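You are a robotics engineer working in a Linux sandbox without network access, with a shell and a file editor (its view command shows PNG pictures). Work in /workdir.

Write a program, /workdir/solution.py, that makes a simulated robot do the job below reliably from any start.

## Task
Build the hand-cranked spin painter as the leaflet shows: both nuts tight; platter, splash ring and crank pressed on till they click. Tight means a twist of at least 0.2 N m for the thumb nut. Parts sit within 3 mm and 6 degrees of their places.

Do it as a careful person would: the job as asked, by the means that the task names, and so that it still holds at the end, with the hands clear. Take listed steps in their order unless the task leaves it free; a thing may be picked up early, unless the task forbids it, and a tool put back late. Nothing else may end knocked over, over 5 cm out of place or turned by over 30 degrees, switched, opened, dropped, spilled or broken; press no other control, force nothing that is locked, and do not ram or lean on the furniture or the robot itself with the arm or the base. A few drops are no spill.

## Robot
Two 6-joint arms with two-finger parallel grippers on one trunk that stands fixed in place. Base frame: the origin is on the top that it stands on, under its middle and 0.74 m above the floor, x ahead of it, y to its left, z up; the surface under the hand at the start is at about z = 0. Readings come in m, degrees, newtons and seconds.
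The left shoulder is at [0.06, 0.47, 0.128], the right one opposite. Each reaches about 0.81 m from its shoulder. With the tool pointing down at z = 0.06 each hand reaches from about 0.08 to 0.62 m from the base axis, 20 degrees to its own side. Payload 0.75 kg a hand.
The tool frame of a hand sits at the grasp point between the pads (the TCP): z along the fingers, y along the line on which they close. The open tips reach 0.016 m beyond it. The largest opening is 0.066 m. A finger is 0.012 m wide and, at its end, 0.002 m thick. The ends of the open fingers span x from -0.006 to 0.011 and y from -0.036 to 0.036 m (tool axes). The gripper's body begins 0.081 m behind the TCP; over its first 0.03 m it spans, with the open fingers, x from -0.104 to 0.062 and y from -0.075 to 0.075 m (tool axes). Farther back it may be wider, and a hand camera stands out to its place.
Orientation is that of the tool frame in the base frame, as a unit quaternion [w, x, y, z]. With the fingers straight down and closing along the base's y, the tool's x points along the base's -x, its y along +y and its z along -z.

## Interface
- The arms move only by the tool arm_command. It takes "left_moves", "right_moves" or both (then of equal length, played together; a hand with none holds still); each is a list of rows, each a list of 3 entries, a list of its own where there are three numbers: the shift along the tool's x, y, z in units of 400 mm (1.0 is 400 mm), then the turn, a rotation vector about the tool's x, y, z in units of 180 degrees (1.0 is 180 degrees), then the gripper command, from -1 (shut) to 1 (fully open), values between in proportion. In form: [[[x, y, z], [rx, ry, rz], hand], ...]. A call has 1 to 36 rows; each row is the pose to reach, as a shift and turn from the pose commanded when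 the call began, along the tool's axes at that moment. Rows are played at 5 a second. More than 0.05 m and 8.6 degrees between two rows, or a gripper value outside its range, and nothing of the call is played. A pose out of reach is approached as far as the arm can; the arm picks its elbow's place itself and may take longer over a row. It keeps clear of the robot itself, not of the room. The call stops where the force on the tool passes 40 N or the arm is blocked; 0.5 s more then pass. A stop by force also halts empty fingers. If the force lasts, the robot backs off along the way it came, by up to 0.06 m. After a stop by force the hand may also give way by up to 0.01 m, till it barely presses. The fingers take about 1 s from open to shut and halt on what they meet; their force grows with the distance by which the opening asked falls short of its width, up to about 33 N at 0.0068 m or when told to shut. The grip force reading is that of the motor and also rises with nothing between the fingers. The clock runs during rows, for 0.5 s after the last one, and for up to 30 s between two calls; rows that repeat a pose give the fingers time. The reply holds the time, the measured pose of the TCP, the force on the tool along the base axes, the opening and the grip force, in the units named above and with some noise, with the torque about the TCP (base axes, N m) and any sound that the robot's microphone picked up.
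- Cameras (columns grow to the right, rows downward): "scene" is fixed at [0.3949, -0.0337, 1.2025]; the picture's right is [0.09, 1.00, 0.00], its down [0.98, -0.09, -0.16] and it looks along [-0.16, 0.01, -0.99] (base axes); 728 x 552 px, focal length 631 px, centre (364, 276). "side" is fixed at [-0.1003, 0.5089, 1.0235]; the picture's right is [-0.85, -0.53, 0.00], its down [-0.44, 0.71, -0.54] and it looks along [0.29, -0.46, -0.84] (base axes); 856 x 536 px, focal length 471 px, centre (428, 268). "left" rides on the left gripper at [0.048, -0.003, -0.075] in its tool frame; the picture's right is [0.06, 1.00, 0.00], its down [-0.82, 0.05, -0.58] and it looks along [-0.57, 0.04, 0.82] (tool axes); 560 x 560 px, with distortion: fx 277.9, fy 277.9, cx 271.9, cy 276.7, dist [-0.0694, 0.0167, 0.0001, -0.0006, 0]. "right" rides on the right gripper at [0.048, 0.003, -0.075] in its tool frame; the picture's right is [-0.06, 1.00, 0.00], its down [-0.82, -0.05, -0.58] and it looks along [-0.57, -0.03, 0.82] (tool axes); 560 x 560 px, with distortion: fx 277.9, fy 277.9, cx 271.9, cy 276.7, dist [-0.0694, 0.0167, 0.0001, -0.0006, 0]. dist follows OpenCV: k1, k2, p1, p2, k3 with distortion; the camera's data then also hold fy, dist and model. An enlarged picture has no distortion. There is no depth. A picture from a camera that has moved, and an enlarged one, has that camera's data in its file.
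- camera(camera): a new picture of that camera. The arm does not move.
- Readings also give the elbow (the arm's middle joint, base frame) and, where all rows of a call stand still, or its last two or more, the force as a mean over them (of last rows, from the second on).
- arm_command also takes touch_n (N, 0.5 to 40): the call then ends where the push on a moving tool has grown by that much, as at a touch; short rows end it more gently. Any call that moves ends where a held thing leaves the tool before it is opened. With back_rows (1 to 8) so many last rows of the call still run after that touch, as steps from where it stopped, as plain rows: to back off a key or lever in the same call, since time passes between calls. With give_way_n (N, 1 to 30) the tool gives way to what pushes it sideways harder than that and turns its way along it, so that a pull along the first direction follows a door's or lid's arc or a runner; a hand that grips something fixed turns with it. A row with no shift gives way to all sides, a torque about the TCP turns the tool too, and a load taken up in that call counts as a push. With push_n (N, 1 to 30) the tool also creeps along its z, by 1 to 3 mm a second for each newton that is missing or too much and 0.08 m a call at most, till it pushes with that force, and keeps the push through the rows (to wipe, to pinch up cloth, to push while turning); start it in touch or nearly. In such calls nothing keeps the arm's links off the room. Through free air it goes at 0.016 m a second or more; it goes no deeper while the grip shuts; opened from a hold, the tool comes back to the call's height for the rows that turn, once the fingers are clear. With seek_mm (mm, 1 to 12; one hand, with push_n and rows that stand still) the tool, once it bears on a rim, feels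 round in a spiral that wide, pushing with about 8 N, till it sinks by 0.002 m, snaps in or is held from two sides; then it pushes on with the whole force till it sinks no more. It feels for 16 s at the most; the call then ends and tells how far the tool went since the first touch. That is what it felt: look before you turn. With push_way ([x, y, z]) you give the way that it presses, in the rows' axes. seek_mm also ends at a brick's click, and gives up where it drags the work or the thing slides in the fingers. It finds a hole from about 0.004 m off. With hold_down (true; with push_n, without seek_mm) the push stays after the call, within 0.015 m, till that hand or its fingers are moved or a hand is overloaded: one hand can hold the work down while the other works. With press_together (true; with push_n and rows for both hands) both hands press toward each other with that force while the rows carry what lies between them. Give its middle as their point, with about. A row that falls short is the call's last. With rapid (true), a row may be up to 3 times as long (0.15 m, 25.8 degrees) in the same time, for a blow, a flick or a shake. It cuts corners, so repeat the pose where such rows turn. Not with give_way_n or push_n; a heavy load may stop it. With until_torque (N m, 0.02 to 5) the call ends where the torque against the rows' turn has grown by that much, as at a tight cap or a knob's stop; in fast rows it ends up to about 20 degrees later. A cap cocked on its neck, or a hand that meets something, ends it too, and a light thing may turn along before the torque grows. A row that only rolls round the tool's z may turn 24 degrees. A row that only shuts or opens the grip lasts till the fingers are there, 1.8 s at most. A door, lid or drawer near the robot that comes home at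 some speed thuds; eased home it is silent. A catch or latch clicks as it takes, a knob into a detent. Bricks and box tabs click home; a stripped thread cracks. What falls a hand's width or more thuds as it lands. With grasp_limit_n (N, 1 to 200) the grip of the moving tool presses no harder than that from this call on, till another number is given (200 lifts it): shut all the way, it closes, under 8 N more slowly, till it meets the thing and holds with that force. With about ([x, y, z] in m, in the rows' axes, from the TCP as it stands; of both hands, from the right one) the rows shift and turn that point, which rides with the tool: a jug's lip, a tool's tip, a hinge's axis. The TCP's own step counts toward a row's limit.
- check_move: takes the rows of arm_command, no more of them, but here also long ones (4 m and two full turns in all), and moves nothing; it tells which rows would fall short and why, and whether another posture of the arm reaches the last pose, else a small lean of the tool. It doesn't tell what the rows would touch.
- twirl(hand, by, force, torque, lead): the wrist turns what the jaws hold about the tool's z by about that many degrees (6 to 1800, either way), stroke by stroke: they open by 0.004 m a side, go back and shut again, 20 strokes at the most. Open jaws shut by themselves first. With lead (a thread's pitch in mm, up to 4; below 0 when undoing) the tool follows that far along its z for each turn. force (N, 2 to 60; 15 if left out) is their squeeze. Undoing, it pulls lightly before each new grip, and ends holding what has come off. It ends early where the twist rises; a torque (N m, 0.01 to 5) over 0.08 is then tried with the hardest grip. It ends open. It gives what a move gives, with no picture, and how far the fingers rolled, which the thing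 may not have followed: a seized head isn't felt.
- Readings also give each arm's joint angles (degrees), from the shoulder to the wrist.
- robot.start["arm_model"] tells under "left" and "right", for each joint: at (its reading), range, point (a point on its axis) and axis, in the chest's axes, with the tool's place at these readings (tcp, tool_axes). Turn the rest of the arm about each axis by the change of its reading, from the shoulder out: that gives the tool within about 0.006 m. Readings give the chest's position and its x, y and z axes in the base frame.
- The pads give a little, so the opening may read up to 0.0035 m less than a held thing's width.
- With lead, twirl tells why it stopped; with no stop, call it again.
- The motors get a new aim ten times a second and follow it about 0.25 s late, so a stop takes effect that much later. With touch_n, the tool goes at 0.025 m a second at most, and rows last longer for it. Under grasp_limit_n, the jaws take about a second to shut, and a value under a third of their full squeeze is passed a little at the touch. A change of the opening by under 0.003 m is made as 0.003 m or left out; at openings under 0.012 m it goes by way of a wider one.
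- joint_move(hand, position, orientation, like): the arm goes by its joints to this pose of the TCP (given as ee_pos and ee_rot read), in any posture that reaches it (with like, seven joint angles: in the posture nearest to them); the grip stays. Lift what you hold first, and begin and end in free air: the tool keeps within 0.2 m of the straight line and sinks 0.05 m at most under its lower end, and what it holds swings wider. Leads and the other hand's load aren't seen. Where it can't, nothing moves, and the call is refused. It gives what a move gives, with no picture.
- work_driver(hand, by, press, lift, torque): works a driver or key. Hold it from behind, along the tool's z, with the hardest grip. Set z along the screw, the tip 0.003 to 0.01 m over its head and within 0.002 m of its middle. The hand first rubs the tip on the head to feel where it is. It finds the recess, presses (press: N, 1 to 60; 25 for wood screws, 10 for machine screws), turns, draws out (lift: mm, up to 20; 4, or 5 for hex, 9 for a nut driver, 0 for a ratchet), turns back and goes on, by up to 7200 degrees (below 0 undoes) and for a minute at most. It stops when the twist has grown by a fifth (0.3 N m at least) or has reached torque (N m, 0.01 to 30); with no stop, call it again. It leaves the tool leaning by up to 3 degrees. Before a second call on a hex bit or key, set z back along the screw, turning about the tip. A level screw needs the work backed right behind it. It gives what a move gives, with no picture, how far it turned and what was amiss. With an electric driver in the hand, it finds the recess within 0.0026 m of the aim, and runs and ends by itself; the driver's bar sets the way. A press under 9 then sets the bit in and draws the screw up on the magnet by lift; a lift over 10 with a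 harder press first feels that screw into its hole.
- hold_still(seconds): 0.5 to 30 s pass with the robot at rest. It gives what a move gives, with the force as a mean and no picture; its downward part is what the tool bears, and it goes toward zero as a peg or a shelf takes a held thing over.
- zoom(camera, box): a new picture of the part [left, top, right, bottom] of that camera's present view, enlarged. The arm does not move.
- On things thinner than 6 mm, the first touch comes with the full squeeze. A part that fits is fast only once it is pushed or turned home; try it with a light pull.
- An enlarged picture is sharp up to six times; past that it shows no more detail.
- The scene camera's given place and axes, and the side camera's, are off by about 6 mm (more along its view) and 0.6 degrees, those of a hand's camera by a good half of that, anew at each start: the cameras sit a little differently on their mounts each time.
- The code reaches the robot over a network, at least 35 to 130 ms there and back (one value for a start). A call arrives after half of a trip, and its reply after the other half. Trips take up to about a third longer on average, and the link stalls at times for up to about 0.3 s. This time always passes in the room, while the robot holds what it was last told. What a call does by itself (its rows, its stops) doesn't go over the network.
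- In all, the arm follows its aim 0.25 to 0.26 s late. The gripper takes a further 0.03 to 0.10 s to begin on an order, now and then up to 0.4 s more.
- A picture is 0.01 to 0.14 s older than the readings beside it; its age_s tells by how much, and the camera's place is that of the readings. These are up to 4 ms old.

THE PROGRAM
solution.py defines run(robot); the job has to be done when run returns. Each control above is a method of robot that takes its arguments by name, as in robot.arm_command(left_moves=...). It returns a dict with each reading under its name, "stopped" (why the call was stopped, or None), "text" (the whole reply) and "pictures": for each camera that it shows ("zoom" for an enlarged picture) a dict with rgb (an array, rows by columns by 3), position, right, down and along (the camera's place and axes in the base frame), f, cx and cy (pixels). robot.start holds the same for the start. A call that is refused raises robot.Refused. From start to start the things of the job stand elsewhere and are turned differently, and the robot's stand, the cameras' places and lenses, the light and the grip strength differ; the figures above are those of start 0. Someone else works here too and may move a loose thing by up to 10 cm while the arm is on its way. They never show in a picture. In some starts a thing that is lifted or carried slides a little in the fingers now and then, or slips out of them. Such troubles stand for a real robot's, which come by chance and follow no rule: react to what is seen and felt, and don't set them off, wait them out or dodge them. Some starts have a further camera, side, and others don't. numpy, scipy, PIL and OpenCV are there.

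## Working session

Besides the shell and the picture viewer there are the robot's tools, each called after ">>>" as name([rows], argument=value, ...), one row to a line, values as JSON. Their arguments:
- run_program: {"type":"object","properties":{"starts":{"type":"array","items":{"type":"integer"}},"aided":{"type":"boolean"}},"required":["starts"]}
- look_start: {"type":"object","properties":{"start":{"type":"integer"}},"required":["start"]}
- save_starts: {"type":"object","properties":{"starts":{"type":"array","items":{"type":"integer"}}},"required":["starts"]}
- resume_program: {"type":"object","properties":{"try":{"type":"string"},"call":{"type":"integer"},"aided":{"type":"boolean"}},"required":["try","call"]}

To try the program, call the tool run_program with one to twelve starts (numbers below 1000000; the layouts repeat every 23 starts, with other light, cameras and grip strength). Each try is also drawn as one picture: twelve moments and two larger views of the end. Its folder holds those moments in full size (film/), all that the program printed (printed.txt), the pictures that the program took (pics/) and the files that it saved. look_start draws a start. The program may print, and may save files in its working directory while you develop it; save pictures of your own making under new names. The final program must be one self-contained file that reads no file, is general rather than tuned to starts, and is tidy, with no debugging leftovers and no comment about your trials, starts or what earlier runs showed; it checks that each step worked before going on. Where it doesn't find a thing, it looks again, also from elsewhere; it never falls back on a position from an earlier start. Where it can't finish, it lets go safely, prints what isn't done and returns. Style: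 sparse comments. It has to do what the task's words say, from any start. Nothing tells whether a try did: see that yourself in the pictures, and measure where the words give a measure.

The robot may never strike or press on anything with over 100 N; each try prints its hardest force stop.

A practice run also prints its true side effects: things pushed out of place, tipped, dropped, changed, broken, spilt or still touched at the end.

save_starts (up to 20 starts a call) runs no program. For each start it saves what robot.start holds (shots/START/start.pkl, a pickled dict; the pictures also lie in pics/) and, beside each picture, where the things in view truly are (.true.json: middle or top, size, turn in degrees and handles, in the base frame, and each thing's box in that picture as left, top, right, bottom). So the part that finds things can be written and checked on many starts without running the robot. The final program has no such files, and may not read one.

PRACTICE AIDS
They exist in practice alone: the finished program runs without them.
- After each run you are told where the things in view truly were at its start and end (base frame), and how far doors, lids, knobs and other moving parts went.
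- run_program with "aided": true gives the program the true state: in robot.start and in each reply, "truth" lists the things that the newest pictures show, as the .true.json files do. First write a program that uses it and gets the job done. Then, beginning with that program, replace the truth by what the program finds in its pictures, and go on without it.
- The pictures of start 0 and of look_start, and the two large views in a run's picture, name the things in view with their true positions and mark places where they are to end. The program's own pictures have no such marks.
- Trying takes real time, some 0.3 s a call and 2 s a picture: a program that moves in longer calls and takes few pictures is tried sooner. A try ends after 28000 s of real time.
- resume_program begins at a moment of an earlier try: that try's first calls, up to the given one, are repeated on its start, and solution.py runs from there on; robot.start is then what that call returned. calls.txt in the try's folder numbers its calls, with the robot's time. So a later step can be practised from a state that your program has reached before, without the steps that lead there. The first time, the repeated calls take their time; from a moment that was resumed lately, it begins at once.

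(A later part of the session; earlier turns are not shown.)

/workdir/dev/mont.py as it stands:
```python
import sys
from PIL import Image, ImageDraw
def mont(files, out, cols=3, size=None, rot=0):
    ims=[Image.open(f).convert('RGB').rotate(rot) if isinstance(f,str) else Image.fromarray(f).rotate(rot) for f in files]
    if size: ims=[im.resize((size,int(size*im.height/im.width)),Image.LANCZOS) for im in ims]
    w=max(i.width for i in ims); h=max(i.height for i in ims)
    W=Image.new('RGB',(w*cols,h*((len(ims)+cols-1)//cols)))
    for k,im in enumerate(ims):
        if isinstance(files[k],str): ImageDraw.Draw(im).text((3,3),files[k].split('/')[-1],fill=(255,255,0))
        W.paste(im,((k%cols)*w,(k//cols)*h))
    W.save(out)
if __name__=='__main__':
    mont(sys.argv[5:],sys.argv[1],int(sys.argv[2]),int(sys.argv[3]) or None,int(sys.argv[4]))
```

```bash
cd /workdir; cat src/b_arm.py src/a_core.py
```

```text
# ---------------------------------------------------------------- arms

PINCH = shift(3.5 * MM, 0, 16.5 * MM)
FINGER = [Convex([(-2, -0.5, 18), (10, -0.5, 19), (-2, 2.5, 17), (10, 2.5, 18),
                  (-23, 7, -55), (28, 7, -55), (-23, 33, -55), (28, 33, -55)]),
          box((-23, 6, -90), (34, 45, -50))]
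HAND = [box((-36, -76, -150), (36, 76, -80)), box((-115, -30, -170), (64, 30, -80)),
        box((30, -22, -90), (64, 22, -70)), Round(45, -240, -140)]
UPPER_ARM, FOREARM = box((-15, -50, 0), (60, 50, 300)), Round(38, -40, 300)


def fingers(width):
    """Both fingers, in the tool's frame."""
    one = placed(FINGER, shift(y=width / 2))
    return one + placed(one, np.diag([1.0, -1.0, 1.0, 1.0]))


def reachable(q):
    return np.isfinite(q).all()


class Arm:
    """One arm. Joint vectors are as the motors read them; poses are the true ones."""

    UPPER, FORE, HAND = np.array([0.0595, 0.0, 0.3]), 0.3, 0.1997
    OPEN = 0.066
    LOW = np.array([-170, -95, 8, -170, 15, -168]) * DEG
    HIGH = np.array([170, 66, 170, 170, 120, 168]) * DEG
    STIFFNESS = np.array([55, 265, 240, 65, 70, 10])
    PROBES = np.r_[np.zeros((1, 6)), 1e-5 * np.eye(6)]
    CUBE = np.array(list(itertools.product(np.linspace(-1, 1, 9), repeat=3)))

    def __init__(self, robot, side):
        self.robot, self.side = robot, side
        model = robot.start["arm_model"][side]
        self.shoulder = np.round(np.add(model["point"][1], robot.start["chest position"]), 3)
        s = np.sign(model["axis"][0][2])
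        self.signs = np.array([s, 1, 1, s, 1, s])
        self.error, self.sounds = np.zeros(20), []
        self.read(robot.start)
        self.aim, self.grip, self.adrift = self.q.copy(), 1.0, True
        self.slack = np.zeros(6)
        self.lens = Picture(robot.start["pictures"][side], side)
        self.mount = inv(self.chain(self.q)[-1]) @ self.lens.given

    def chain(self, q):
        """Frames of shoulder, elbow, wrist and tool."""
        q = np.asarray(q)
        shoulder = shift(*self.shoulder) @ turn(2, q[..., 0]) @ turn(1, q[..., 1])
        elbow = shoulder @ shift(*self.UPPER) @ turn(1, q[..., 2])
        wrist = elbow @ shift(z=self.FORE) @ turn(2, q[..., 3]) @ turn(1, q[..., 4])
        return shoulder, elbow, wrist, wrist @ turn(2, q[..., 5]) @ shift(z=self.HAND)

    def solve(self, T):
        """Joints of the ideal arm for poses; not a number where there are none."""
        w = T[..., :3, 3] - self.HAND * T[..., :3, 2] - self.shoulder
        a, d = norm(self.UPPER), norm(w)
        d = np.where((d > 0.05) & (d < a + self.FORE), d, np.nan)
        bend = np.arctan2(self.UPPER[0], self.UPPER[2])
        q1 = np.arctan2(w[..., 1], w[..., 0])
        q2 = np.arccos(w[..., 2] / d) - np.arccos((a * a + d * d - self.FORE ** 2) / (2 * a * d)) - bend
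        q3 = np.arccos((d * d - a * a - self.FORE ** 2) / (2 * a * self.FORE)) + bend
        R = turn(1, -q2 - q3) @ turn(2, -q1) @ T
        return np.stack([q1, q2, q3, np.arctan2(R[..., 1, 2], R[..., 0, 2]),
                         np.arccos(R[..., 2, 2].clip(-1, 1)), np.arctan2(R[..., 2, 1], -R[..., 2, 0])], -1)

    @staticmethod
    def levers(q):
        """How gravity bears on shoulder, elbow and wrist."""
        hand = np.sin(q[..., 1] + q[..., 2] + q[..., 4])
        fore = np.sin(q[..., 1] + q[..., 2]) + hand / 3
        return np.stack([0 * hand, 1.5 * np.sin(q[..., 1] + 0.2) + fore, fore, 0 * hand, hand, 0 * hand], -1)

    def bias(self, q, error=None):
        """What the joints truly stand at beyond their readings: offsets and sag."""
        e = self.error if error is None else error
        return e[:6] + self.levers(q) * (0, e[12], e[13], 0, e[14], 0)

    def friction(self, q):
        """How far an aim must lead its joint before that moves."""
        return ((0.3, 0.33, 0.55, 0.07, 0.1, 0.2) + self.levers(q) * (0, 0.21, 0, 0, 0, 0)) * DEG

    def lead(self, q, way):
        return q + np.sign(way) * self.friction(q) - self.levers(q) * (0, 0.68, 0.73, 0, 0, 0) * DEG

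    def strain(self):
        """How far each aim leads its joint now, within the joint's friction."""
        return np.clip(self.aim - self.lead(self.q, 0), -self.friction(self.q), self.friction(self.q))

    def stand(self, error=None):
        """How the arm's foot sits differently from its model."""
        e = self.error if error is None else error
        return shift(*self.shoulder) @ twist([*e[15:], 0]) @ shift(*-self.shoulder)

    def tool(self, q=None, error=None):
        q = self.q if q is None else q
        return self.stand(error) @ self.chain(q + self.bias(q, error))[-1]

    def camera(self, q=None, error=None):
        e = self.error if error is None else error
        return self.tool(q, e) @ twist(e[6:12]) @ self.mount

    def joints(self, T):
        """Readings at which the tool truly has these poses; not a number where it cannot."""
        q = self.solve(inv(self.stand()) @ T)
        q = q - self.bias(q - self.error[:6])
        return np.where(self.allows(q)[..., None], q, np.nan)

    def allows(self, q):
        return np.all((q > self.LOW) & (q < self.HIGH), -1)

    def read(self, reply):
        self.reply = reply
        w, x, y, z = reply[self.side + "_ee_rot"]
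        T = frame(Rotation.from_quat([x, y, z, w]).as_matrix(), reply[self.side + "_ee_pos"])
        q = np.delete(reply[self.side + "_joint angles"], 2) * self.signs * DEG
        F = self.chain(q + self.PROBES)[-1]
        J = (F[1:, :3, 3] - F[0, :3, 3]).T / 1e-5
        # The place is read more finely than the angles, so it corrects them.
        self.q = q + J.T @ np.linalg.solve(J @ J.T + 0.01 * np.eye(3), T[:3, 3] - F[0, :3, 3])
        self.width = reply[self.side + "_grip_width"]
        self.force = np.array(reply.get(self.side + "_mean force", reply[self.side + "_force"]))
        self.sounds += [reply["heard"]] if "heard" in reply else []
        self.twist = -T[:3, 2] @ reply[self.side + "_ft_torque"]
        return reply

    def play(self, path, grip=None, **options):
        """Sends the motors' aims through these joint vectors, one a row."""
        if not reachable(path):
            raise Failed("a pose is out of reach")
        self.grip = self.grip if grip is None else grip
        aim, q = self.aim, self.q
        for k in range(0, len(path), 36):
            rows = [[(D[:3, 3] / 0.4).tolist(), (rotvec(D) / np.pi).tolist(), float(self.grip)]
                    for D in inv(self.chain(self.aim)[-1]) @ self.chain(path[k:k + 36])[-1]]
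            reply = self.read(self.robot.arm_command(**{self.side + "_moves": rows}, **options))
            self.aim = np.array(path[k:k + 36][-1])
            if reply["stopped"]:
                self.aim, self.adrift = self.q.copy(), True
                break
        band, moved = self.friction(self.q), self.q - q
        expected = np.where(abs(moved) > 0.15 * DEG, np.sign(moved) * band,
                            np.clip(self.slack + self.aim - aim - moved, -band, band))
        self.slack = (expected + self.strain()) / 2
        return reply

    def rows(self, waypoints, last, step=0.035, angle=7.5 * DEG):
        """Joint vectors from `last` through the waypoints, a row apart."""
        if not reachable(waypoints):
            raise Failed("a pose is out of reach")
        path = []
        for q in waypoints:
            F = self.chain(np.linspace(last, q, 9))[-1]
            metres = 8 * norm(np.diff(F[:, :3, 3], axis=0)).max()
            turned = 8 * max(norm(rotvec(inv(a) @ b)) for a, b in zip(F, F[1:]))
            n = int(np.ceil(max(metres / step, turned / angle, 1e-6)))
            path += list(np.linspace(last, q, n + 1)[1:])
            last = q
        return path

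    def anchor(self):
        """Makes the aim known again after a call was cut short."""
        if self.adrift:
            self.aim, self.adrift = self.lead(self.q, 0), False
            T = self.chain(self.aim)[-1]
            self.read(self.robot.joint_move(hand=self.side, position=T[:3, 3].tolist(),
                                            orientation=np.roll(Rotation.from_matrix(T[:3, :3]).as_quat(), 1).tolist()))
            self.slack = self.strain()

    def travel(self, waypoints, grip=None):
        self.anchor()
        aims, way = [], np.zeros(6)
        for last, q in zip([self.q, *waypoints], waypoints):
            way = np.where(abs(q - last) > 0.05 * DEG, q - last, way)
            aims.append(self.lead(q, way))
        reply = self.play(self.rows(aims, self.aim), grip)
        self.slack = self.strain()
        return reply

    def rates(self, at):
        """How a frame on the tool moves with the joints, and the joints with a pure shift of the aim."""
        true, ideal = (np.array([difference(T, F[0]) for T in F[1:]]).T / 1e-5
                       for F in (self.tool(self.q + self.PROBES) @ at, self.chain(self.q + self.PROBES)[-1]))
        return true, np.linalg.inv(ideal)[:, :3]

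    def shifted(self, shifts):
        """Aims that keep the present one's orientation, which the robot follows only in coarse steps."""
        return self.solve(np.array([shift(*d) for d in shifts]) @ self.chain(self.aim)[-1])

    def glide(self, goal, at):
        """Brings a frame that rides with the tool to a point, allowing for the slack of each joint."""
        J, per_shift = self.rates(at)
        best = wanted = goal - (self.tool() @ at)[:3, 3]
        band = self.friction(self.q)
        for span in (9 * MM, 2 * MM, 0.5 * MM):
            shifts = best + span * self.CUBE
            pull = self.slack + shifts @ per_shift.T
            misses = (pull - pull.clip(-band, band)) @ J[:3].T - wanted
            best = shifts[(norm(misses * (1, 1, 0.4)) ** 2 + (shifts - wanted) ** 2 @ (0.008, 0.008, 0.001)).argmin()]
        self.play(self.shifted(np.linspace(0, best, 2 + int(norm(best) / 0.012))[1:]))

    def relax(self):
        """Stops pushing on whatever the tool has met."""
        self.anchor()
        self.play(np.linspace(self.aim, self.lead(self.q, 0), 5)[1:])

    def roll(self, to, step, **options):
        """Turns the last joint alone, by a step a row."""
        rows = 2 + int(abs(to - self.aim[5]) / step)
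        return self.play(np.linspace(self.aim, [*self.aim[:5], to], rows)[1:], **options)

    def give(self, at, force):
        """How far the joints yield when a frame on the tool pushes with this force."""
        return self.rates(at)[0][:3].T @ force / self.STIFFNESS

    def bear(self, q, at, force):
        """Aims at which the joints stand at q while a frame on the tool pushes with this force."""
        give = self.give(at, force)
        return self.lead(q, np.where(abs(give) > 0.1 * DEG, give, 0)) + give

    def outward(self, point):
        return unit((point - self.shoulder) * (1, 1, 0))

    def opening(self, width):
        return float(np.clip(2 * width / self.OPEN - 1, -1, 1))

    def solids(self):
        shoulder, elbow, _, tool = self.stand() @ np.array(self.chain(self.q + self.bias(self.q)))
        return [UPPER_ARM.moved(shoulder), FOREARM.moved(elbow), *placed(HAND + fingers(self.width), tool)]

    def look(self, box=None):
        if box is None:
            data = self.robot.camera(camera=self.side)["pictures"][self.side]
        else:
            data = self.robot.zoom(camera=self.side, box=[int(b) for b in box])["pictures"]["zoom"]
        picture = Picture(data, self.side)
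        picture.joints = self.solve(picture.given @ inv(self.mount))
        picture.masks = placed(fingers(self.width), inv(twist(self.error[6:12]) @ self.mount))
        picture.T = self.camera(picture.joints)
        return picture

"""Builds the spin painter in the order of its leaflet.

The arms and cameras are first calibrated on the table's texture. Each part is
then found by fitting its shape to pictures, measured again in the hand, fitted,
and checked before the next one is fetched. Units: metres and radians.
"""
import collections
import contextlib
import copy
import functools
import itertools

import cv2
import numpy as np
from numpy.linalg import inv
from scipy.sparse.csgraph import dijkstra
from scipy.spatial import ConvexHull
from scipy.spatial.transform import Rotation

MM = 1e-3
DEG = np.pi / 180
UP = np.array([0.0, 0.0, 1.0])


class Failed(Exception):
    """A step did not work."""


# ---------------------------------------------------------------- geometry

def shift(x=0.0, y=0.0, z=0.0):
    T = np.eye(4)
    T[:3, 3] = x, y, z
    return T


def turn(axis, angle):
    """Rotation about axis 0, 1 or 2; a stack of them for an array of angles."""
    T = np.zeros(np.shape(angle) + (4, 4))
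    i, j = (axis + 1) % 3, (axis + 2) % 3
    T[..., 3, 3] = T[..., axis, axis] = 1
    T[..., i, i] = T[..., j, j] = np.cos(angle)
    T[..., j, i] = np.sin(angle)
    T[..., i, j] = -np.sin(angle)
    return T


def frame(R, p):
    T = np.eye(4)
    T[:3, :3], T[:3, 3] = R, p
    return T


def twist(v):
    return frame(cv2.Rodrigues(np.array(v[3:6], float))[0], v[:3])


def rotvec(T):
    return Rotation.from_matrix(T[:3, :3]).as_rotvec()


def difference(goal, T):
    """Shift and turn from a pose to a goal, in the base's axes."""
    return np.r_[goal[:3, 3] - T[:3, 3], rotvec(goal @ inv(T))]


def apply(T, points):
    return np.asarray(points) @ T[:3, :3].T + T[:3, 3]


def flat(x, y, z=0.0, yaw=0.0):
    return shift(x, y, z) @ turn(2, yaw)


def yaw_of(T):
    return np.arctan2(T[1, 0], T[0, 0])


def wrap(angle, period=2 * np.pi):
    return (angle + period / 2) % period - period / 2


def norm(v):
    return np.linalg.norm(v, axis=-1)


def unit(v):
    return v / np.maximum(norm(v), 1e-12)[..., None]


def tool_pose(p, yaw, pitch=0.0):
    """Fingers down, camera looking towards yaw, fingers leaning that way by pitch."""
    return flat(*p, yaw) @ turn(1, np.pi - pitch)


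class Picture:
    """A picture with its lens and the camera's pose."""

    def __init__(self, data, source):
        self.source, self.rgb = source, data["rgb"]
        self.f, self.centre = data["f"], np.array([data["cx"], data["cy"]]) - 0.5
        self.dist = np.array(data.get("dist", np.zeros(5)), float)
        self.size = np.array(self.rgb.shape[1::-1])
        axes = np.array([data["right"], data["down"], data["along"]]).T
        self.given = frame(Rotation.from_matrix(axes).as_matrix(), data["position"])
        self.T, self.joints, self.table, self.masks = self.given, None, None, []

    def tones(self):
        return cv2.GaussianBlur(np.log(self.rgb.astype(np.float32) + 20), (0, 0), 0.7)

    @property
    def blinds(self):
        """The robot's own pieces that stand in the view."""
        return placed(self.masks, self.T)

    @property
    def eye(self):
        return self.T[:3, 3]

    def project(self, points):
        Y = (points - self.eye) @ self.T[:3, :3]
        x, y = np.moveaxis(Y[..., :2] / np.maximum(Y[..., 2:], 1e-3), -1, 0)
        k1, k2, p1, p2 = self.dist[:4]
        r = np.minimum(x * x + y * y, 3)
        g = 1 + k1 * r + k2 * r * r
        return self.centre + self.f * np.stack([x * g + 2 * p1 * x * y + p2 * (r + 2 * x * x),
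                                                y * g + 2 * p2 * x * y + p1 * (r + 2 * y * y)], -1)

    def rays(self, uv):
        """Directions, in the camera's frame, of these pixels."""
        n = (np.reshape(uv, (-1, 1, 2)) - self.centre) / self.f
        n = cv2.undistortPointsIter(n, np.eye(3), self.dist, None, None, (3, 20, 1e-9))
        return np.c_[n[:, 0], np.ones(len(n))]

    def ground(self, uv, z=0.0):
        return on_plane(self.T, self.rays(uv), z)

    def inside(self, uv, margin=3):
        return np.all((uv > margin) & (uv < self.size - 1 - margin), -1)


def on_plane(T, rays, z=0.0):
    d = rays @ T[:3, :3].T
    return T[:3, 3] + d * ((z - T[2, 3]) / np.minimum(d[:, 2], -1e-3))[:, None]


def sample(image, uv):
    grid = np.reshape(uv, (len(uv), -1, 2)).astype(np.float32)
    out = cv2.remap(image, grid, None, cv2.INTER_LINEAR, borderMode=cv2.BORDER_REPLICATE)
    return out.reshape(np.shape(uv)[:-1] + image.shape[2:])
```

```bash
cd /workdir; cat src/a_solids.py src/c_calib.py; cat dev/ed.py dev/fuzz.py dev/lg.py
```

```text
# ---------------------------------------------------------------- solids

def circle(radius, n=None):
    a = np.linspace(0, 2 * np.pi, (n or int(np.clip(3 * radius, 20, 96))) + 1)
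    return radius * np.c_[np.cos(a), np.sin(a)]


def polygon(radius, sides, phase=0.0):
    """A regular outline with its flats at this radius, in pieces of about 2 mm."""
    a = np.linspace(0, 2 * np.pi, sides + 1) + phase * DEG
    corners = radius / np.cos(np.pi / sides) * np.c_[np.cos(a), np.sin(a)]
    pieces = int(norm(corners[1] - corners[0]) / 2.3)
    return np.concatenate([np.linspace(p, q, pieces, False) for p, q in zip(corners, corners[1:])] + [corners[:1]])


def loop(outline, z):
    points = np.c_[outline, np.full(len(outline), z)]
    return np.stack([points[:-1], points[1:]], 1)


def line(a, b, n):
    points = np.linspace(a, b, n + 1)
    return np.stack([points[:-1], points[1:]], 1)


def teeth(count, tip):
    """Flanks of a gear's teeth, the first tooth along x."""
    widths = (1.2, 1.4, 1.2, 0.5) if count < 20 else (2.0, 1.75, 1.3, 0.6)
    flank = np.c_[tip - np.array([4.6, 3.2, 1.7, 0.1]), widths]
    tooth = np.concatenate([loop(flank, 0), loop(flank * (1, -1), 0), loop([[tip, -0.4], [tip, 0.4]], 0)])
    return np.concatenate([apply(turn(2, 2 * np.pi * k / count), tooth) for k in range(count)])


class Solid:
    """A piece of a shape: its edges, what it hides and how far points are from it."""

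    SKIN = 0.2 * MM
    at = np.eye(4)

    def moved(self, T):
        other = copy.copy(self)
        other.at = T @ self.at
        return other

    def edges(self, eye):
        return apply(self.at, self.own_edges(apply(inv(self.at), eye)))

    def own_edges(self, eye):
        return self.lines

    def showing(self, *loops):
        """The same solid, with only these outlines (mm), each at its height, for edges."""
        self.lines = np.concatenate([loop(outline, z) for outline, z in loops]) * MM
        return self

    def hides(self, points, eye):
        back = inv(self.at)
        start = apply(back, points)
        return self.crosses(start, apply(back, eye) - start)

    def distance(self, points):
        return self.gap(apply(inv(self.at), points))


class Round(Solid):
    """A cylinder about z, in mm; it may be bored, bevelled at the top, or toothed."""

    def __init__(self, radius, low, high, bore=0.0, bevel=0.0, x=0.0, count=0):
        self.at, self.toothed = shift(x * MM), count > 0
        self.radius, self.low, self.high, self.bore, self.bevel = np.array([radius, low, high, bore, bevel]) * MM
        if count:
            lines = [teeth(count, radius) + (0, 0, high)]
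        else:
            lines = [loop(circle(radius), z) for z in (low, high - bevel)]
        if bevel:
            lines.append(loop(circle(radius - bevel), high))
        if bore:
            lines += [loop(circle(bore), z) for z in (low, high)]
        self.lines = np.concatenate(lines) * MM
        self.core = np.concatenate([loop(circle(bore + (radius - bore) * k, 12), low + (high - low) * h)[:, 0]
                                    for k, h in ((0.4, 0.9), (0.65, 0.5))]) * MM
        self.hull = np.concatenate([loop(circle(radius), z)[::2, 0] for z in
                                    np.linspace(low, high, 2 + int((high - low) / 12))]) * MM

    def own_edges(self, eye):
        away = norm(eye[:2])
        if self.toothed or self.high - self.low < 5 * MM or away < 1.5 * self.radius:
            return self.lines
        n = 1 + int((self.high - self.low) / (1.5 * MM))
        sides = [self.radius * np.array([np.cos(a), np.sin(a)])
                 for a in np.arctan2(eye[1], eye[0]) + np.array([-1, 1]) * np.arccos(self.radius / away)]
        return np.concatenate([self.lines] + [line([*p, self.low], [*p, self.high - self.bevel], n) for p in sides])

    def crosses(self, start, way):
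        ends = np.array([[self.low + self.SKIN], [self.high - self.bevel - self.SKIN]])
        t = np.sort(np.clip((ends - start[:, 2]) / (way[:, 2] + 1e-12), 0, 1), 0)
        p, d = start[:, :2], way[:, :2]
        nearest = np.clip(-(p * d).sum(1) / ((d * d).sum(1) + 1e-12), t[0], t[1])
        r = norm(p + d * np.stack([nearest, t[0], t[1]])[..., None])
        outer = self.radius - (5.5 * MM if self.toothed else self.SKIN)
        return (t[1] > t[0]) & (r[0] < outer) & (r[1:].max(0) > self.bore + self.SKIN)

    def gap(self, points):
        r, z = norm(points[..., :2]), points[..., 2]
        across = np.maximum(r - self.radius, self.bore - r) if self.bore else r - self.radius
        along = np.maximum(self.low - z, z - self.high)
        return np.hypot(across.clip(0), along.clip(0)) + np.maximum(across, along).clip(max=0)


class Convex(Solid):
    """The hull of some corners, in mm."""

    def __init__(self, corners):
        self.hull = np.array(corners) * MM
        self.planes = np.unique(ConvexHull(self.hull).equations.round(7), axis=0)

    def crosses(self, start, way):
        slope = way @ self.planes[:, :3].T + 1e-12
        t = -(start @ self.planes[:, :3].T + self.planes[:, 3] + self.SKIN) / slope
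        return np.where(slope < 0, t, 0).max(1).clip(0) < np.where(slope > 0, t, 1).min(1).clip(max=1)

    def gap(self, points):
        beyond = points @ self.planes[:, :3].T + self.planes[:, 3]
        return beyond.max(-1)


class Block(Convex):
    """A box between two corners, in mm, with round holes (x, radius) along its middle."""

    def __init__(self, low, high, holes=()):
        corners = np.array(list(itertools.product(*zip(low, high))), float)
        super().__init__(corners)
        self.lines = np.concatenate(
            [line(a, b, int(np.clip(norm(a - b) / 2.5, 3, 40))) for a, b in itertools.combinations(corners, 2)
             if np.count_nonzero(a - b) == 1] +
            [loop(circle(r) + (x, 0), high[2]) for x, r in holes]) * MM
        shares = np.array(list(itertools.product(np.linspace(0.1, 0.9, 8), (0.2, 0.5, 0.8), [0.8])))
        self.core = (corners[0] + (corners[-1] - corners[0]) * shares) * MM
        self.hull = self.lines[::2, 0]


def box(low, high):
    return Convex(list(itertools.product(*zip(low, high))))


def placed(solids, T):
    return [solid.moved(T) for solid in solids]


def hull(solids):
    return np.concatenate([apply(solid.at, solid.hull) for solid in solids])


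def in_sight(picture, points, solids):
    seen = picture.inside(picture.project(points)) & ((points - picture.eye) @ picture.T[:3, 2] > 0.02)
    for solid in solids:
        if seen.any():
            seen[seen] = ~solid.hides(points[seen], picture.eye)
    return seen

# ---------------------------------------------------------------- calibration

def landmarks(picture):
    """Marks on the table top, found in a view straightened onto it."""
    reach = 1.6 * picture.eye[2] if picture.joints is not None else 3.0
    border = picture.ground(np.array(list(itertools.product((0, 0.5, 1), repeat=2))) * picture.size)
    low = np.maximum(np.maximum(border.min(0), picture.eye - reach)[:2], (-0.15, -0.7))
    high = np.minimum(np.minimum(border.max(0), picture.eye + reach)[:2], (0.7, 0.7))
    if np.any(high - low < 0.03):
        return None
    cell = max(0.7 * MM, np.sqrt(np.prod(high - low)) / 600)
    grid = np.stack(np.meshgrid(*map(np.arange, low, high, (cell, cell)), [0.0], indexing="ij"), -1)[:, :, 0]
    uv = picture.project(grid)
    image = cv2.GaussianBlur(sample(picture.rgb, uv), (0, 0), 1.0).astype(np.float32) + 8
    usable = picture.inside(uv) & (image.max(2) > 75) & (norm((grid - picture.eye)[..., :2]) < reach)
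    if usable.sum() < 1000:
        return None
    hue = np.diff(np.log(image), axis=2)
    grey = np.clip(250 * norm((hue - np.median(hue[usable], 0)) * (1.5, 1)), 0, 255).astype(np.uint8)
    mask = cv2.erode(usable.astype(np.uint8), np.ones((11, 11)))
    keys, looks = cv2.SIFT_create(700, contrastThreshold=0.015, enable_precise_upscale=True).detectAndCompute(grey, mask)
    if len(keys) < 10:
        return None
    places = low + cell * np.array([k.pt[::-1] for k in keys])
    return places, looks, picture.rays(picture.project(np.c_[places, np.zeros(len(places))]))


def shared_marks(a, b):
    pairs = np.array([(m.queryIdx, m.trainIdx) for m, n in cv2.BFMatcher().knnMatch(a[1], b[1], k=2)
                      if m.distance < 0.8 * n.distance], int).reshape(-1, 2)
    pairs = pairs[norm(a[0][pairs[:, 0]] - b[0][pairs[:, 1]]) < 0.08]
    if len(pairs) < 10:
        return None
    H, good = cv2.findHomography(a[0][pairs[:, 0]] / MM, b[0][pairs[:, 1]] / MM, cv2.RANSAC, 0.8)
    if H is None or good.sum() < 10:
        return None
    pairs = pairs[good.ravel() > 0]
    pairs = pairs[::1 + len(pairs) // 40]
    return a[2][pairs[:, 0]], b[2][pairs[:, 1]]


class Calibration:
    """Joint offsets and camera poses that make all views of the table agree."""

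    ARM = np.r_[[3 * DEG] * 6, [3 * MM] * 3, [0.4 * DEG] * 3, [0.1 * DEG] * 3, 7 * MM, 7 * MM, 3 * MM, [0.5 * DEG] * 2]
    FIXED = np.r_[[6 * MM] * 3, [0.6 * DEG] * 3]

    def __init__(self, arms, fixed):
        self.arms = arms
        self.spread = np.concatenate([self.ARM] * len(arms) + [self.FIXED] * len(fixed))
        ends = np.cumsum([0] + [len(self.ARM)] * len(arms) + [len(self.FIXED)] * len(fixed))
        self.slots = dict(zip([*arms, *fixed], map(slice, ends, ends[1:])))
        self.values = np.zeros(len(self.spread))
        self.views, self.links = [], []

    def pose(self, picture, values=None):
        own = (self.values if values is None else values)[self.slots[picture.source]]
        if picture.source in self.arms:
            return self.arms[picture.source].camera(picture.joints, own)
        return picture.given @ twist(own)

    def add(self, picture):
        marks = landmarks(picture)
        if marks is None:
            return
        for k, (other, theirs) in enumerate(self.views):
            if picture.source in self.arms or other.source != picture.source:
                shared = shared_marks(marks, theirs)
                if shared:
                    self.links.append((len(self.views), k, *shared))
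        self.views.append((picture, marks))

    def gaps(self, values):
        poses = [self.pose(picture, values) for picture, _ in self.views]
        return np.concatenate([on_plane(poses[i], a) - on_plane(poses[j], b)
                               for i, j, a, b in self.links])[:, :2].ravel() / (0.5 * MM)

    def solve(self):
        """Returns, for each arm, how many of its views agree with another one."""
        if not self.links:
            return dict.fromkeys(self.arms, 0)
        x = self.values / self.spread
        for scale in (40, 20, 10, 5, 2.5, 1.5, 1, 1, 1):
            r = self.gaps(x * self.spread)
            J = np.array([self.gaps((x + d) * self.spread) - r for d in 1e-4 * np.eye(len(x))]) / 1e-4
            weighted = J / (1 + (r / scale) ** 2)
            x -= np.linalg.solve(weighted @ J.T + np.eye(len(x)), weighted @ r + x)
        self.values = x * self.spread
        for side, arm in self.arms.items():
            arm.error = self.values[self.slots[side]]
        for picture, _ in self.views:
            picture.T = self.pose(picture)
        pieces = np.split(np.abs(self.gaps(self.values)), np.cumsum([2 * len(a) for _, _, a, _ in self.links]))
        agreed = {k for link, r in zip(self.links, pieces) if np.median(r) < 1.5 for k in link[:2]}
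        return {side: sum(self.views[k][0].source == side for k in agreed) for side in self.arms}

def sub(f, a, b):
    f='/workdir/src/'+f; s=open(f).read(); assert s.count(a)==1, (f, a[:50], s.count(a)); open(f,'w').write(s.replace(a,b))
def between(f, a, b, new):
    f='/workdir/src/'+f; s=open(f).read(); i=s.index(a); j=s.index(b,i) if b else len(s); open(f,'w').write(s[:i]+new+s[j:])
"""fuzz.py run ck seed [rate]: runs the building code on a kinematic stand-in, with random troubles, to shake out exceptions"""
import sys
exec(open('/workdir/dev/lib.py').read())
run, ck, seed = sys.argv[1], sys.argv[2], int(sys.argv[3]); RATE = float(sys.argv[4]) if len(sys.argv) > 4 else 0.01
rng = np.random.default_rng(seed); VERB = os.environ.get('V')
def dbg(*a):
    if VERB or str(a[0]).startswith('TROUBLE'): print(*a, [f.name for f in traceback.extract_tb(a[1].__traceback__)][1:] if str(a[0]).startswith('TROUBLE') else '')
class Mock:
    class Refused(Exception): pass
    def __init__(s): s.n = 0; s.start = FakeRobot('/workdir/runs/' + run).start
    def bind(s, ws):
        s.ws = ws; s.aim = {k: a.aim.copy() for k, a in ws.arms.items()}; s.q = {k: a.q.copy() for k, a in ws.arms.items()}; s.w = {k: 0.066 for k in ws.arms}; s.want = 0.02
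    def reply(s, **more):
        r = dict(stopped=None, time=0, text='')
        for k, a in s.ws.arms.items():
            T = a.chain(s.q[k])[-1]; fn = sys._getframe(); names = []
            while fn: names.append(fn.f_code.co_name); fn = fn.f_back
            r.update({k + '_ee_pos': T[:3, 3], k + '_ee_rot': np.roll(Rotation.from_matrix(T[:3, :3]).as_quat(), 1), k + '_joint angles': np.insert(s.q[k] * a.signs / DEG, 2, 0),
                      k + '_grip_width': s.w[k], k + '_force': [0, 0, 12.0 * (rng.random() < (0.5 if 'press_ring' == names[4] else RATE))], k + '_grasp_force': 30, k + '_ft_torque': [0, 0, 0.45 * ('tighten' in names) * (rng.random() < 0.7)]})
        if 'press' in names and rng.random() < 0.25: r['heard'] = 'click'
        r.update(more); return r
    def arm_command(s, left_moves=None, right_moves=None, **o):
        s.n += 1; k = 'left' if left_moves else 'right'; a = s.ws.arms[k]; rows = left_moves or right_moves; assert 1 <= len(rows) <= 36
        Ds = [twist([*np.array(r[0]) * 0.4, *np.array(r[1]) * np.pi]) for r in rows]
        for A, B in zip([np.eye(4)] + Ds, Ds):
            d = inv(A) @ B; rv = rotvec(d); roll = norm(rv[:2]) < 1e-3 and norm(d[:3, 3]) < 1e-4
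            if norm(d[:3, 3]) > 0.05 or norm(rv) > (24 if roll else 8.6) * DEG: print('ROW TOO LONG', norm(d[:3, 3]), norm(rv) / DEG, [f.name for f in traceback.extract_stack()[-5:-1]]); raise s.Refused('row')
        T0 = a.chain(s.aim[k])[-1]
        for D in Ds:
            s.aim[k] = a.solve(T0 @ D); pull = s.aim[k] - a.lead(s.q[k], 0); b = a.friction(s.q[k]); s.q[k] = s.q[k] + pull - pull.clip(-b, b)
        g = (rows[-1][2] + 1) * 0.033
        if g > 1e-4: s.w[k] = g
        elif s.w[k] > s.want: s.w[k] = s.want - 0.001
        if g < 1e-4 and rng.random() < RATE / 5: s.w[k] = 0.0
        stop = ('until_torque' in o and rng.random() < 0.3) or rng.random() < RATE / 10
        if stop: s.aim[k] = s.q[k].copy()
        return s.reply(stopped='torque' if stop else None)
    def joint_move(s, hand, position, orientation):
        a = s.ws.arms[hand]; s.aim[hand] = a.solve(frame(Rotation.from_quat(np.roll(orientation, -1)).as_matrix(), position)); return s.reply()
    def pic(s, camera):
        s.n += 1
        if camera in s.ws.arms: a = s.ws.arms[camera]; T = a.chain(s.q[camera])[-1] @ a.mount
        else: T = s.ws.fixed[camera].given
        return dict(rgb=np.zeros((560, 560, 3), np.uint8), f=278., cx=280., cy=280., right=T[:3, 0], down=T[:3, 1], along=T[:3, 2], position=T[:3, 3])
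    def camera(s, camera): return dict(pictures={camera: s.pic(camera)})
    def zoom(s, camera, box): return dict(pictures={'zoom': s.pic(camera)})
_R = rb = Mock(); ws = loadck(run, ck); rb.bind(ws); ws.calibration.add = lambda p: None
fresh = Workshop(rb); fresh.__dict__.update(ws.__dict__); ws = fresh; rb.ws = ws
for k, v in vars(Room(ws.arms.values())).items(): ws.room.__dict__.setdefault(k, v)
homes = [(p.kind, p.T.copy()) for p in ws.room.parts]
def match(solids, T, picture, spread, pivot=None, others=()):
    outline(placed(solids, T), picture, others)
    return nudge(shift(*T[:3, 3]), np.array(spread) * 0.05 * rng.normal(size=6)) @ T, 0.2 if rng.random() < RATE else 0.8
def search(solids, T, *a): return T, 0.5, None
def colour_share(*a): return 0.9
def sightings(picture, kinds):
    for kind in kinds:
        for k, T in [h for h in homes if h[0] is kind]: yield k, T.copy(), 0.8
_take = Workshop.take
def take(self, plan): rb.want = plan.grip.width; return _take(self, plan)
Workshop.take = take
t = time.time(); ws.ATTEMPTS = 9
if hasattr(ws, 'build') and os.environ.get('B'): ws.build()
else:
  for k, seat in enumerate(SEATS):
    if k < int(ck): continue
    n = rb.n
    try: ws.persist(seat)
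    except Failed as e: print('GAVE UP', k, e); break
    print('seat', k, rb.n - n, round(time.time() - t), flush=True)
import sys,pickle,numpy as np
np.set_printoptions(precision=2, suppress=True, linewidth=220)
run,a,b=sys.argv[1],int(sys.argv[2]),int(sys.argv[3]); off=int(sys.argv[4]) if len(sys.argv)>4 else 0
st,log=pickle.load(open(f'/workdir/runs/{run}/log.pkl','rb'))
for i,(n,kw,r) in enumerate(log):
    k=i+1+off
    if a<=k<=b and n not in('zoom','camera','check_move'):
        side=kw.get('hand') or ('left' if 'left_moves' in kw else 'right'); mv=kw.get(side+'_moves')
        print(k,n[:5],side[0],len(mv) if mv else '', np.array(mv[-1][0])*400 if mv else '', 'pos',np.array(r[side+'_ee_pos'])*1e3,'q',np.delete(r[side+'_joint angles'],2),'F',r[side+'_force'],'w %.1f'%(r[side+'_grip_width']*1e3), r['stopped'] or '')
```

```bash
cd /workdir; grep -E "====|TROUBLE|GAVE|heard|tighten|check|find_work" runs/042_start5/dbg.txt | cut -c1-220 | tail -60; tail -20 runs/042_start5/dbg.txt | cut -c1-200
```

```text
 121 ==== seat 0 axle collar real 228 clock 127.3
 166 check axle collar (0.17 0.23 0.15 | 0.00 0.00 0.00) 0.89 1.00 excess 0.2
 166 ==== seat 1 axle collar real 284 clock 177.9
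 210 check axle collar (-0.13 0.12 0.26 | 0.00 0.00 0.00) 0.87 1.00 excess 0.3
 210 ==== seat 2 axle collar real 332 clock 217.1
 265 check axle collar (-0.01 -0.04 0.45 | 0.00 0.00 -0.00) 0.88 1.00 excess 0.4
 265 ==== seat 3 small gear real 397 clock 263.7
 366 check small gear (0.35 0.07 0.51 | 0.00 0.00 0.64) 0.75 1.00 excess 0.5
 366 ==== seat 4 medium gear real 543 clock 364.3
 406 check medium gear (0.17 -0.10 -0.04 | 0.00 0.00 -0.08) 0.88 0.96 excess -0.0
 406 ==== seat 5 large gear real 612 clock 404.4
 444 check large gear (-0.15 -0.44 -0.13 | 0.01 0.08 0.19) 0.77 0.96 excess -0.1
 444 ==== seat 6 long spacer real 661 clock 437.1
 496 check long spacer (-0.08 -0.24 0.77 | 0.00 0.00 0.00) 0.70 1.00 excess 0.8
 496 ==== seat 7 long spacer real 726 clock 484.9
 548 check long spacer (0.44 -0.50 0.53 | 0.00 0.00 -0.00) 0.72 1.00 excess 0.5
 548 ==== seat 8 bridge plate real 812 clock 534.8
 589 check bridge plate (-0.41 -0.40 -0.38 | 0.00 0.08 -0.05) 0.77 1.00 excess -0.3
 589 ==== seat 9 washer real 895 clock 573.0
 635 check washer (-0.31 0.50 0.38 | 0.00 0.00 0.00) 0.81 1.00 excess 0.4
 635 ==== seat 10 washer real 969 clock 610.9
 668 check washer (0.37 -0.30 0.39 | 0.00 0.00 -0.00) 0.81 0.38 excess 0.4
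 668 ==== seat 11 thumb nut real 1027 clock 639.1
 721 check thumb nut (0.14 1.14 7.22 | 0.00 0.00 -10.03) 0.80 1.00 excess 7.2
 829 tighten [ 0.   -0.    0.1   0.27  0.36  0.41] 0.024
 833 check thumb nut (0.01 0.17 -0.64 | 0.00 0.00 -4.57) 0.58 1.00 excess -0.6
 833 ==== seat 12 thumb nut real 1549 clock 861.0
 839 TROUBLE the thumb nut was not where it had been seen
 839 TROUBLE a pose is out of reach
 839 TROUBLE a pose is out of reach
 839 TROUBLE a pose is out of reach
 839 GAVE UP
    print('GAVE UP', k); dbg('GAVE UP'); ws.free_hand()

During handling of the above exception, another exception occurred:

Traceback (most recent call last):
  File "solution.py", line 2077, in run
    print('GAVE UP', k); dbg('GAVE UP'); ws.free_hand()
                                         ~~~~~~~~~~~~^^
  File "solution.py", line 1586, in free_hand
    return self.lift(HOVER) if arm and arm.tool()[2, 3] < 0.15 else None
           ~~~~~~~~~^^^^^^^
  File "solution.py", line 1503, in lift
    arm.glide(top, PINCH)
    ~~~~~~~~~^^^^^^^^^^^^
  File "solution.py", line 514, in glide
    self.play(self.shifted(np.linspace(0, best, 2 + int(norm(best) / 0.012))[1:]))
    ~~~~~~~~~^^^^^^^^^^^^^^^^^^^^^^^^^^^^^^^^^^^^^^^^^^^^^^^^^^^^^^^^^^^^^^^^^^^^^
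  File "solution.py", line 444, in play
    raise Failed("a pose is out of reach")
<run_path>.Failed: a pose is out of reach
```

```bash
cd /workdir; awk '$1>=718 && $1<=839' runs/042_start5/dbg.txt | grep -vE "approach|arm_command" | cut -c1-170
```

```text
 720       fit 158 track pic 226 (0.13 -1.16 0.00 | 0.00 0.00 -0.00) 0.56
 721       fit 159 spot pic 227 (0.14 1.14 7.22 | 0.00 0.00 -10.03) 0.80
 721 check thumb nut (0.14 1.14 7.22 | 0.00 0.00 -10.03) 0.80 1.00 excess 7.2
 725       fit 160 regrip pic 228 (-0.41 -0.36 0.50 | 0.00 0.00 0.07) 0.68
 725 nut [295.0 53.0 70.7 | -98.2 tilt 0.0] 0.68 hub [294.82  53.39  96.39] -0.06
 731   gripped [295.93  53.84  63.68] 0.0243 0.04 [ 1.04 -2.58  2.13]
 732 stroke 294 0.14 [-0.6  0.5  1. ] 0.024
 735       fit 161 regrip pic 229 (-2.85 1.47 0.03 | 0.00 0.00 8.82) 0.75
 735 nut [292.2 54.4 69.7 | -89.3 tilt 0.0] 0.75 hub [294.61  55.73  61.44] -0.02
 741   gripped [293.09  54.45  65.6 ] 0.0243 -0.00 [ 2.67 -4.46  0.27]
 742 stroke 295 0.08 [ 2.4 -4.7  2.9] 0.024
 745       fit 162 regrip pic 230 (-1.52 0.24 -0.08 | 0.00 0.00 2.83) 0.79
 745 nut [290.7 54.7 68.6 | -86.5 tilt 0.0] 0.79 hub [290.72  56.28  65.08] -0.09
 750   gripped [291.15  54.1   66.54] 0.0259 -0.05 [ 2.85 -3.89  0.07]
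 751 stroke 295 0.10 [ 0.7 -3.2  0.4] 0.0259
 754       fit 163 regrip pic 231 (-3.81 0.33 0.10 | 0.00 0.00 5.93) 0.74
 754 nut [286.9 55.0 67.7 | -80.6 tilt 0.0] 0.74 hub [288.13  55.3   65.99] -0.03
 760   gripped [287.59  55.04  66.21] 0.024 -0.02 [ 2.74 -4.    0.08]
 761 stroke 295 0.09 [ 1.5 -2.7 -0.2] 0.024
 764       fit 164 regrip pic 232 (-3.86 0.07 0.15 | 0.00 0.00 5.09) 0.46
 764 nut [283.0 55.1 66.8 | -75.5 tilt 0.0] 0.46 hub [284.34  56.12  65.59] -0.01
 770   gripped [283.76  55.4   64.42] 0.0259 -0.06 [ 3.16 -4.99  0.13]
 771 stroke 294 0.05 [ 2.6 -3.9 -0.3] 0.0259
 774       fit 165 regrip pic 233 (-2.69 0.43 -0.34 | 0.00 0.00 6.50) 0.74
 774 nut [280.3 55.5 65.5 | -69.0 tilt 0.0] 0.74 hub [281.24  56.86  64.05] -0.04
 780   gripped [280.93  55.44  65.7 ] 0.024 -0.06 [ 3.69 -5.86  0.  ]
 781 stroke 295 0.10 [ 2.  -4.6  0. ] 0.024
 784       fit 166 regrip pic 234 (-3.87 0.45 0.03 | 0.00 0.00 8.75) 0.37
 784 nut [276.4 56.0 64.5 | -60.2 tilt 0.0] 0.37 hub [276.85  58.28  64.44] -0.03
 802   gripped [277.42  55.97  65.22] 0.0259 0.08 [ 1.92 -4.18  1.02]
 803 stroke 294 0.09 [ 1.  -3.8 -0.7] 0.0259
 806       fit 167 regrip pic 235 (0.02 0.13 0.07 | 0.00 0.00 3.64) 0.84
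 806 nut [276.5 56.1 63.5 | -56.6 tilt 0.0] 0.84 hub [277.18  58.03  63.58] -0.08
 812   gripped [277.22  56.72  65.02] 0.0243 -0.03 [ 3.61 -4.7   0.72]
 813 stroke 102 -0.27 [ 1.4 -2.   1.9] 0.024
 817       fit 168 regrip pic 236 (-1.52 0.01 -0.04 | 0.00 0.00 4.21) 0.38
 817 nut [274.9 56.1 63.1 | -52.4 tilt 0.0] 0.38 hub [276.96  53.85  64.97] -0.04
 823   gripped [275.04  55.71  65.55] 0.0254 -0.09 [ 1.76 -1.91  0.42]
 829 tighten [ 0.   -0.    0.1   0.27  0.36  0.41] 0.024
 832       fit 169 track pic 237 (-0.04 3.21 0.00 | 0.00 0.00 1.21) 0.13
 832       fit 170 track pic 237 (-10.79 4.99 0.00 | 0.00 0.00 4.07) 0.71
 833       fit 171 spot pic 238 (0.01 0.17 -0.64 | 0.00 0.00 -4.57) 0.58
 833       fit 172 spot pic 238 (-0.43 -0.42 -7.38 | 0.00 0.00 2.23) 0.42
 833 check thumb nut (0.01 0.17 -0.64 | 0.00 0.00 -4.57) 0.58 1.00 excess -0.6
 833 ==== seat 12 thumb nut real 1549 clock 861.0
 833 plan thumb nut [274.9 56.1 63.1 | -52.4 tilt 0.0] direct right 4.2 3.2 1.0 [68. 50. 39.  2. 92.  0.] [ 44.   3. 116.   2.  62.  98.]
 836       fit 173 track pic 239 (-0.00 0.17 0.00 | 0.00 0.00 0.02) 0.78
 837       fit 174 sight pic 240 (0.03 -0.34 0.00 | 0.00 0.00 -0.00) 0.60
 837 sight (0.03 -0.34 0.00 | 0.00 0.00 -0.00) 0.60
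 839       fit 175 inspect pic 241 (-0.64 0.21 0.00 | 0.00 0.00 13.23) 0.76
 839 inspect thumb nut [274.3 56.3 63.1 | -39.2 tilt 0.0] 0.76 0.00
 839 TROUBLE the thumb nut was not where it had been seen
 839 TROUBLE a pose is out of reach
 839 TROUBLE a pose is out of reach
 839 TROUBLE a pose is out of reach
 839 GAVE UP
 839 Traceback (most recent call last):
```

```bash
cd /workdir; grep -hE "TROUBLE" runs/0[34]*/dbg.txt | sed 's/^ *[0-9]* //' | sort | uniq -c | sort -rn; grep -lE "has left the fingers|thud" runs/*/dbg.txt; cat dev/lib.py | head -70
```

```text
      8 TROUBLE the base was not where it had been seen
      8 TROUBLE no hand can bring the crank
      4 TROUBLE the thumb nut was not where it had been seen
      3 TROUBLE the thumb nut is not seen on its post
      3 TROUBLE the place of the thumb nut is not seen
      3 TROUBLE the axle collar does not go on
      3 TROUBLE a pose is out of reach
      2 TROUBLE the platter is not seen in the fingers
      1 TROUBLE the platter was not where it had been seen
      1 TROUBLE the platter has left the fingers
      1 TROUBLE the long spacer was not where it had been seen
      1 TROUBLE the long spacer is not seen in the fingers
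      1 TROUBLE the long spacer does not go on
      1 TROUBLE the long spacer does not go down
      1 TROUBLE the axle collar was not where it had been seen
      1 TROUBLE the axle collar has left the fingers
runs/033_start6/dbg.txt
runs/035_start1/dbg.txt
import sys, glob, json, pickle, os
from PIL import Image
for _f in sorted(glob.glob('/workdir/src/*.py')): exec(compile(open(_f).read(), _f, 'exec'))
np.set_printoptions(precision=2, suppress=True, linewidth=220)
def loadpic(f, source=None):
    d = json.load(open(f[:-4] + '.json')); d['rgb'] = np.array(Image.open(f).convert('RGB')); return d
class FakeRobot:
    def __init__(s, run):
        s.start, s.log = pickle.load(open(run + '/log.pkl', 'rb'))
        s.start['pictures'] = {f.split('_')[-1][:-4]: loadpic(f) for f in glob.glob(run + '/pics/000_*.png')}
def picfiles(run):
    return [f for f in sorted(glob.glob(run + '/pics/*.png'), key=lambda f: int(f.split('/')[-1].split('_')[0])) if not f.split('/')[-1].startswith('000_')]
from mont import mont
def unpack(d):
    p = Picture.__new__(Picture); p.__dict__.update(d); return p
def loadviews(run):
    out, arms = pickle.load(open(run + '/views.pkl', 'rb'))
    return [(n, unpack(d)) for n, d in out], arms
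def replay(run, n=None):
    """pictures of a run, in order, with joints"""
    rb = FakeRobot(run); arms = {s: Arm(rb, s) for s in ('left', 'right')}; fs = iter(picfiles(run)); out = []; last = rb.start
    for i, (name, kw, r) in enumerate(rb.log):
        if name in ('camera', 'zoom'):
            p = Picture(loadpic(next(fs)), kw['camera']); p.call = i + 1
            if p.source in arms:
                a = arms[p.source]; p.joints = a.solve(p.given @ inv(a.mount)); p.masks = placed(fingers(last[p.source + '_grip_width']), inv(a.mount))
            out.append(p)
            if n and len(out) >= n: break
        else: last = r
    return rb, arms, out
def overlay(p,solids,others=(),scale=1,col=(0,255,255),im=None):
    if im is None: im=cv2.resize(p.rgb,None,fx=scale,fy=scale,interpolation=cv2.INTER_CUBIC)
    pts,_=outline(list(solids),p,others)
    for u in p.project(pts): cv2.circle(im,tuple(np.round(((u+.5)*scale-.5)*16).astype(int)),13,col,-1,cv2.LINE_AA,4)
    return im
KINDS=[*KIT,WASHER_REST,BRIDGE_REST]
dbg=print
KN={k.name:k for k in KINDS}; KN['spinner base']=BASE
def truth_pose(t):
    return flat(t['centre'][0],t['centre'][1],t['foot_top_z'][0],t['yaw']*DEG)
def loadpics(run):
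    out=[]
    for d in pickle.load(open(run+'/pics.pkl','rb')):
        p=unpack(d); p.masks=getattr(p,'masks',[]); out.append(p)
    return out
def crop(p,at,r,size=200):
    uv=p.project(np.array(at)); h=p.f*r/norm(np.array(at)-p.eye); s=size/(2*h)
    return cv2.warpAffine(p.rgb,np.float32([[s,0,size/2-s*uv[0]],[0,s,size/2-s*uv[1]]]),(size,size),flags=cv2.INTER_CUBIC)
def label(im,t):
    im=im.copy(); cv2.putText(im,t,(2,12),0,0.42,(0,0,0),3); cv2.putText(im,t,(2,12),0,0.42,(255,255,0),1); return im
def show(run,kind,T,r=None):
    ims=[]
    for k,p in enumerate(loadpics(run)):
        if in_sight(p,T[None,:3,3].copy(),[])[0]:
            U,sc=judge(kind,T,p,0.008); pts=np.concatenate([apply(U@s.at,s.core) for s in kind.coloured])
            t=np.median(sample(p.tones,p.project(pts)),0)-p.table
            ims.append(label(crop(p,T[:3,3],r or kind.radius*1.8),'%d %.2f %.2f|%.1f %.2f %.2f'%(k,sc,colour_share(kind,U,p),t.mean(),t[0]-t[1],t[1]-t[2])))
    return ims
exec(open('/workdir/dev/devwrap.py').read().split('_pic_init')[0]); dbg=print
def picfile(run, call):
    return None
def loadfits(run):
    run='/workdir/runs/'+run
    fits=loads(open(run+'/fits.pkl','rb').read()); files=picfiles(run)
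    npic=max(f['picture'].no for f in fits)
    log=pickle.load(open(run+'/log.pkl','rb'))[1]; total=sum(n in('camera','zoom') for n,_,_ in log)
    for f in fits:
        p=f['picture']
        if p.rgb is None:
            p.file=files[len(files)-total+p.no-1]; p.rgb=np.array(Image.open(p.file).convert('RGB')); p.__dict__.pop('tones',None)
```

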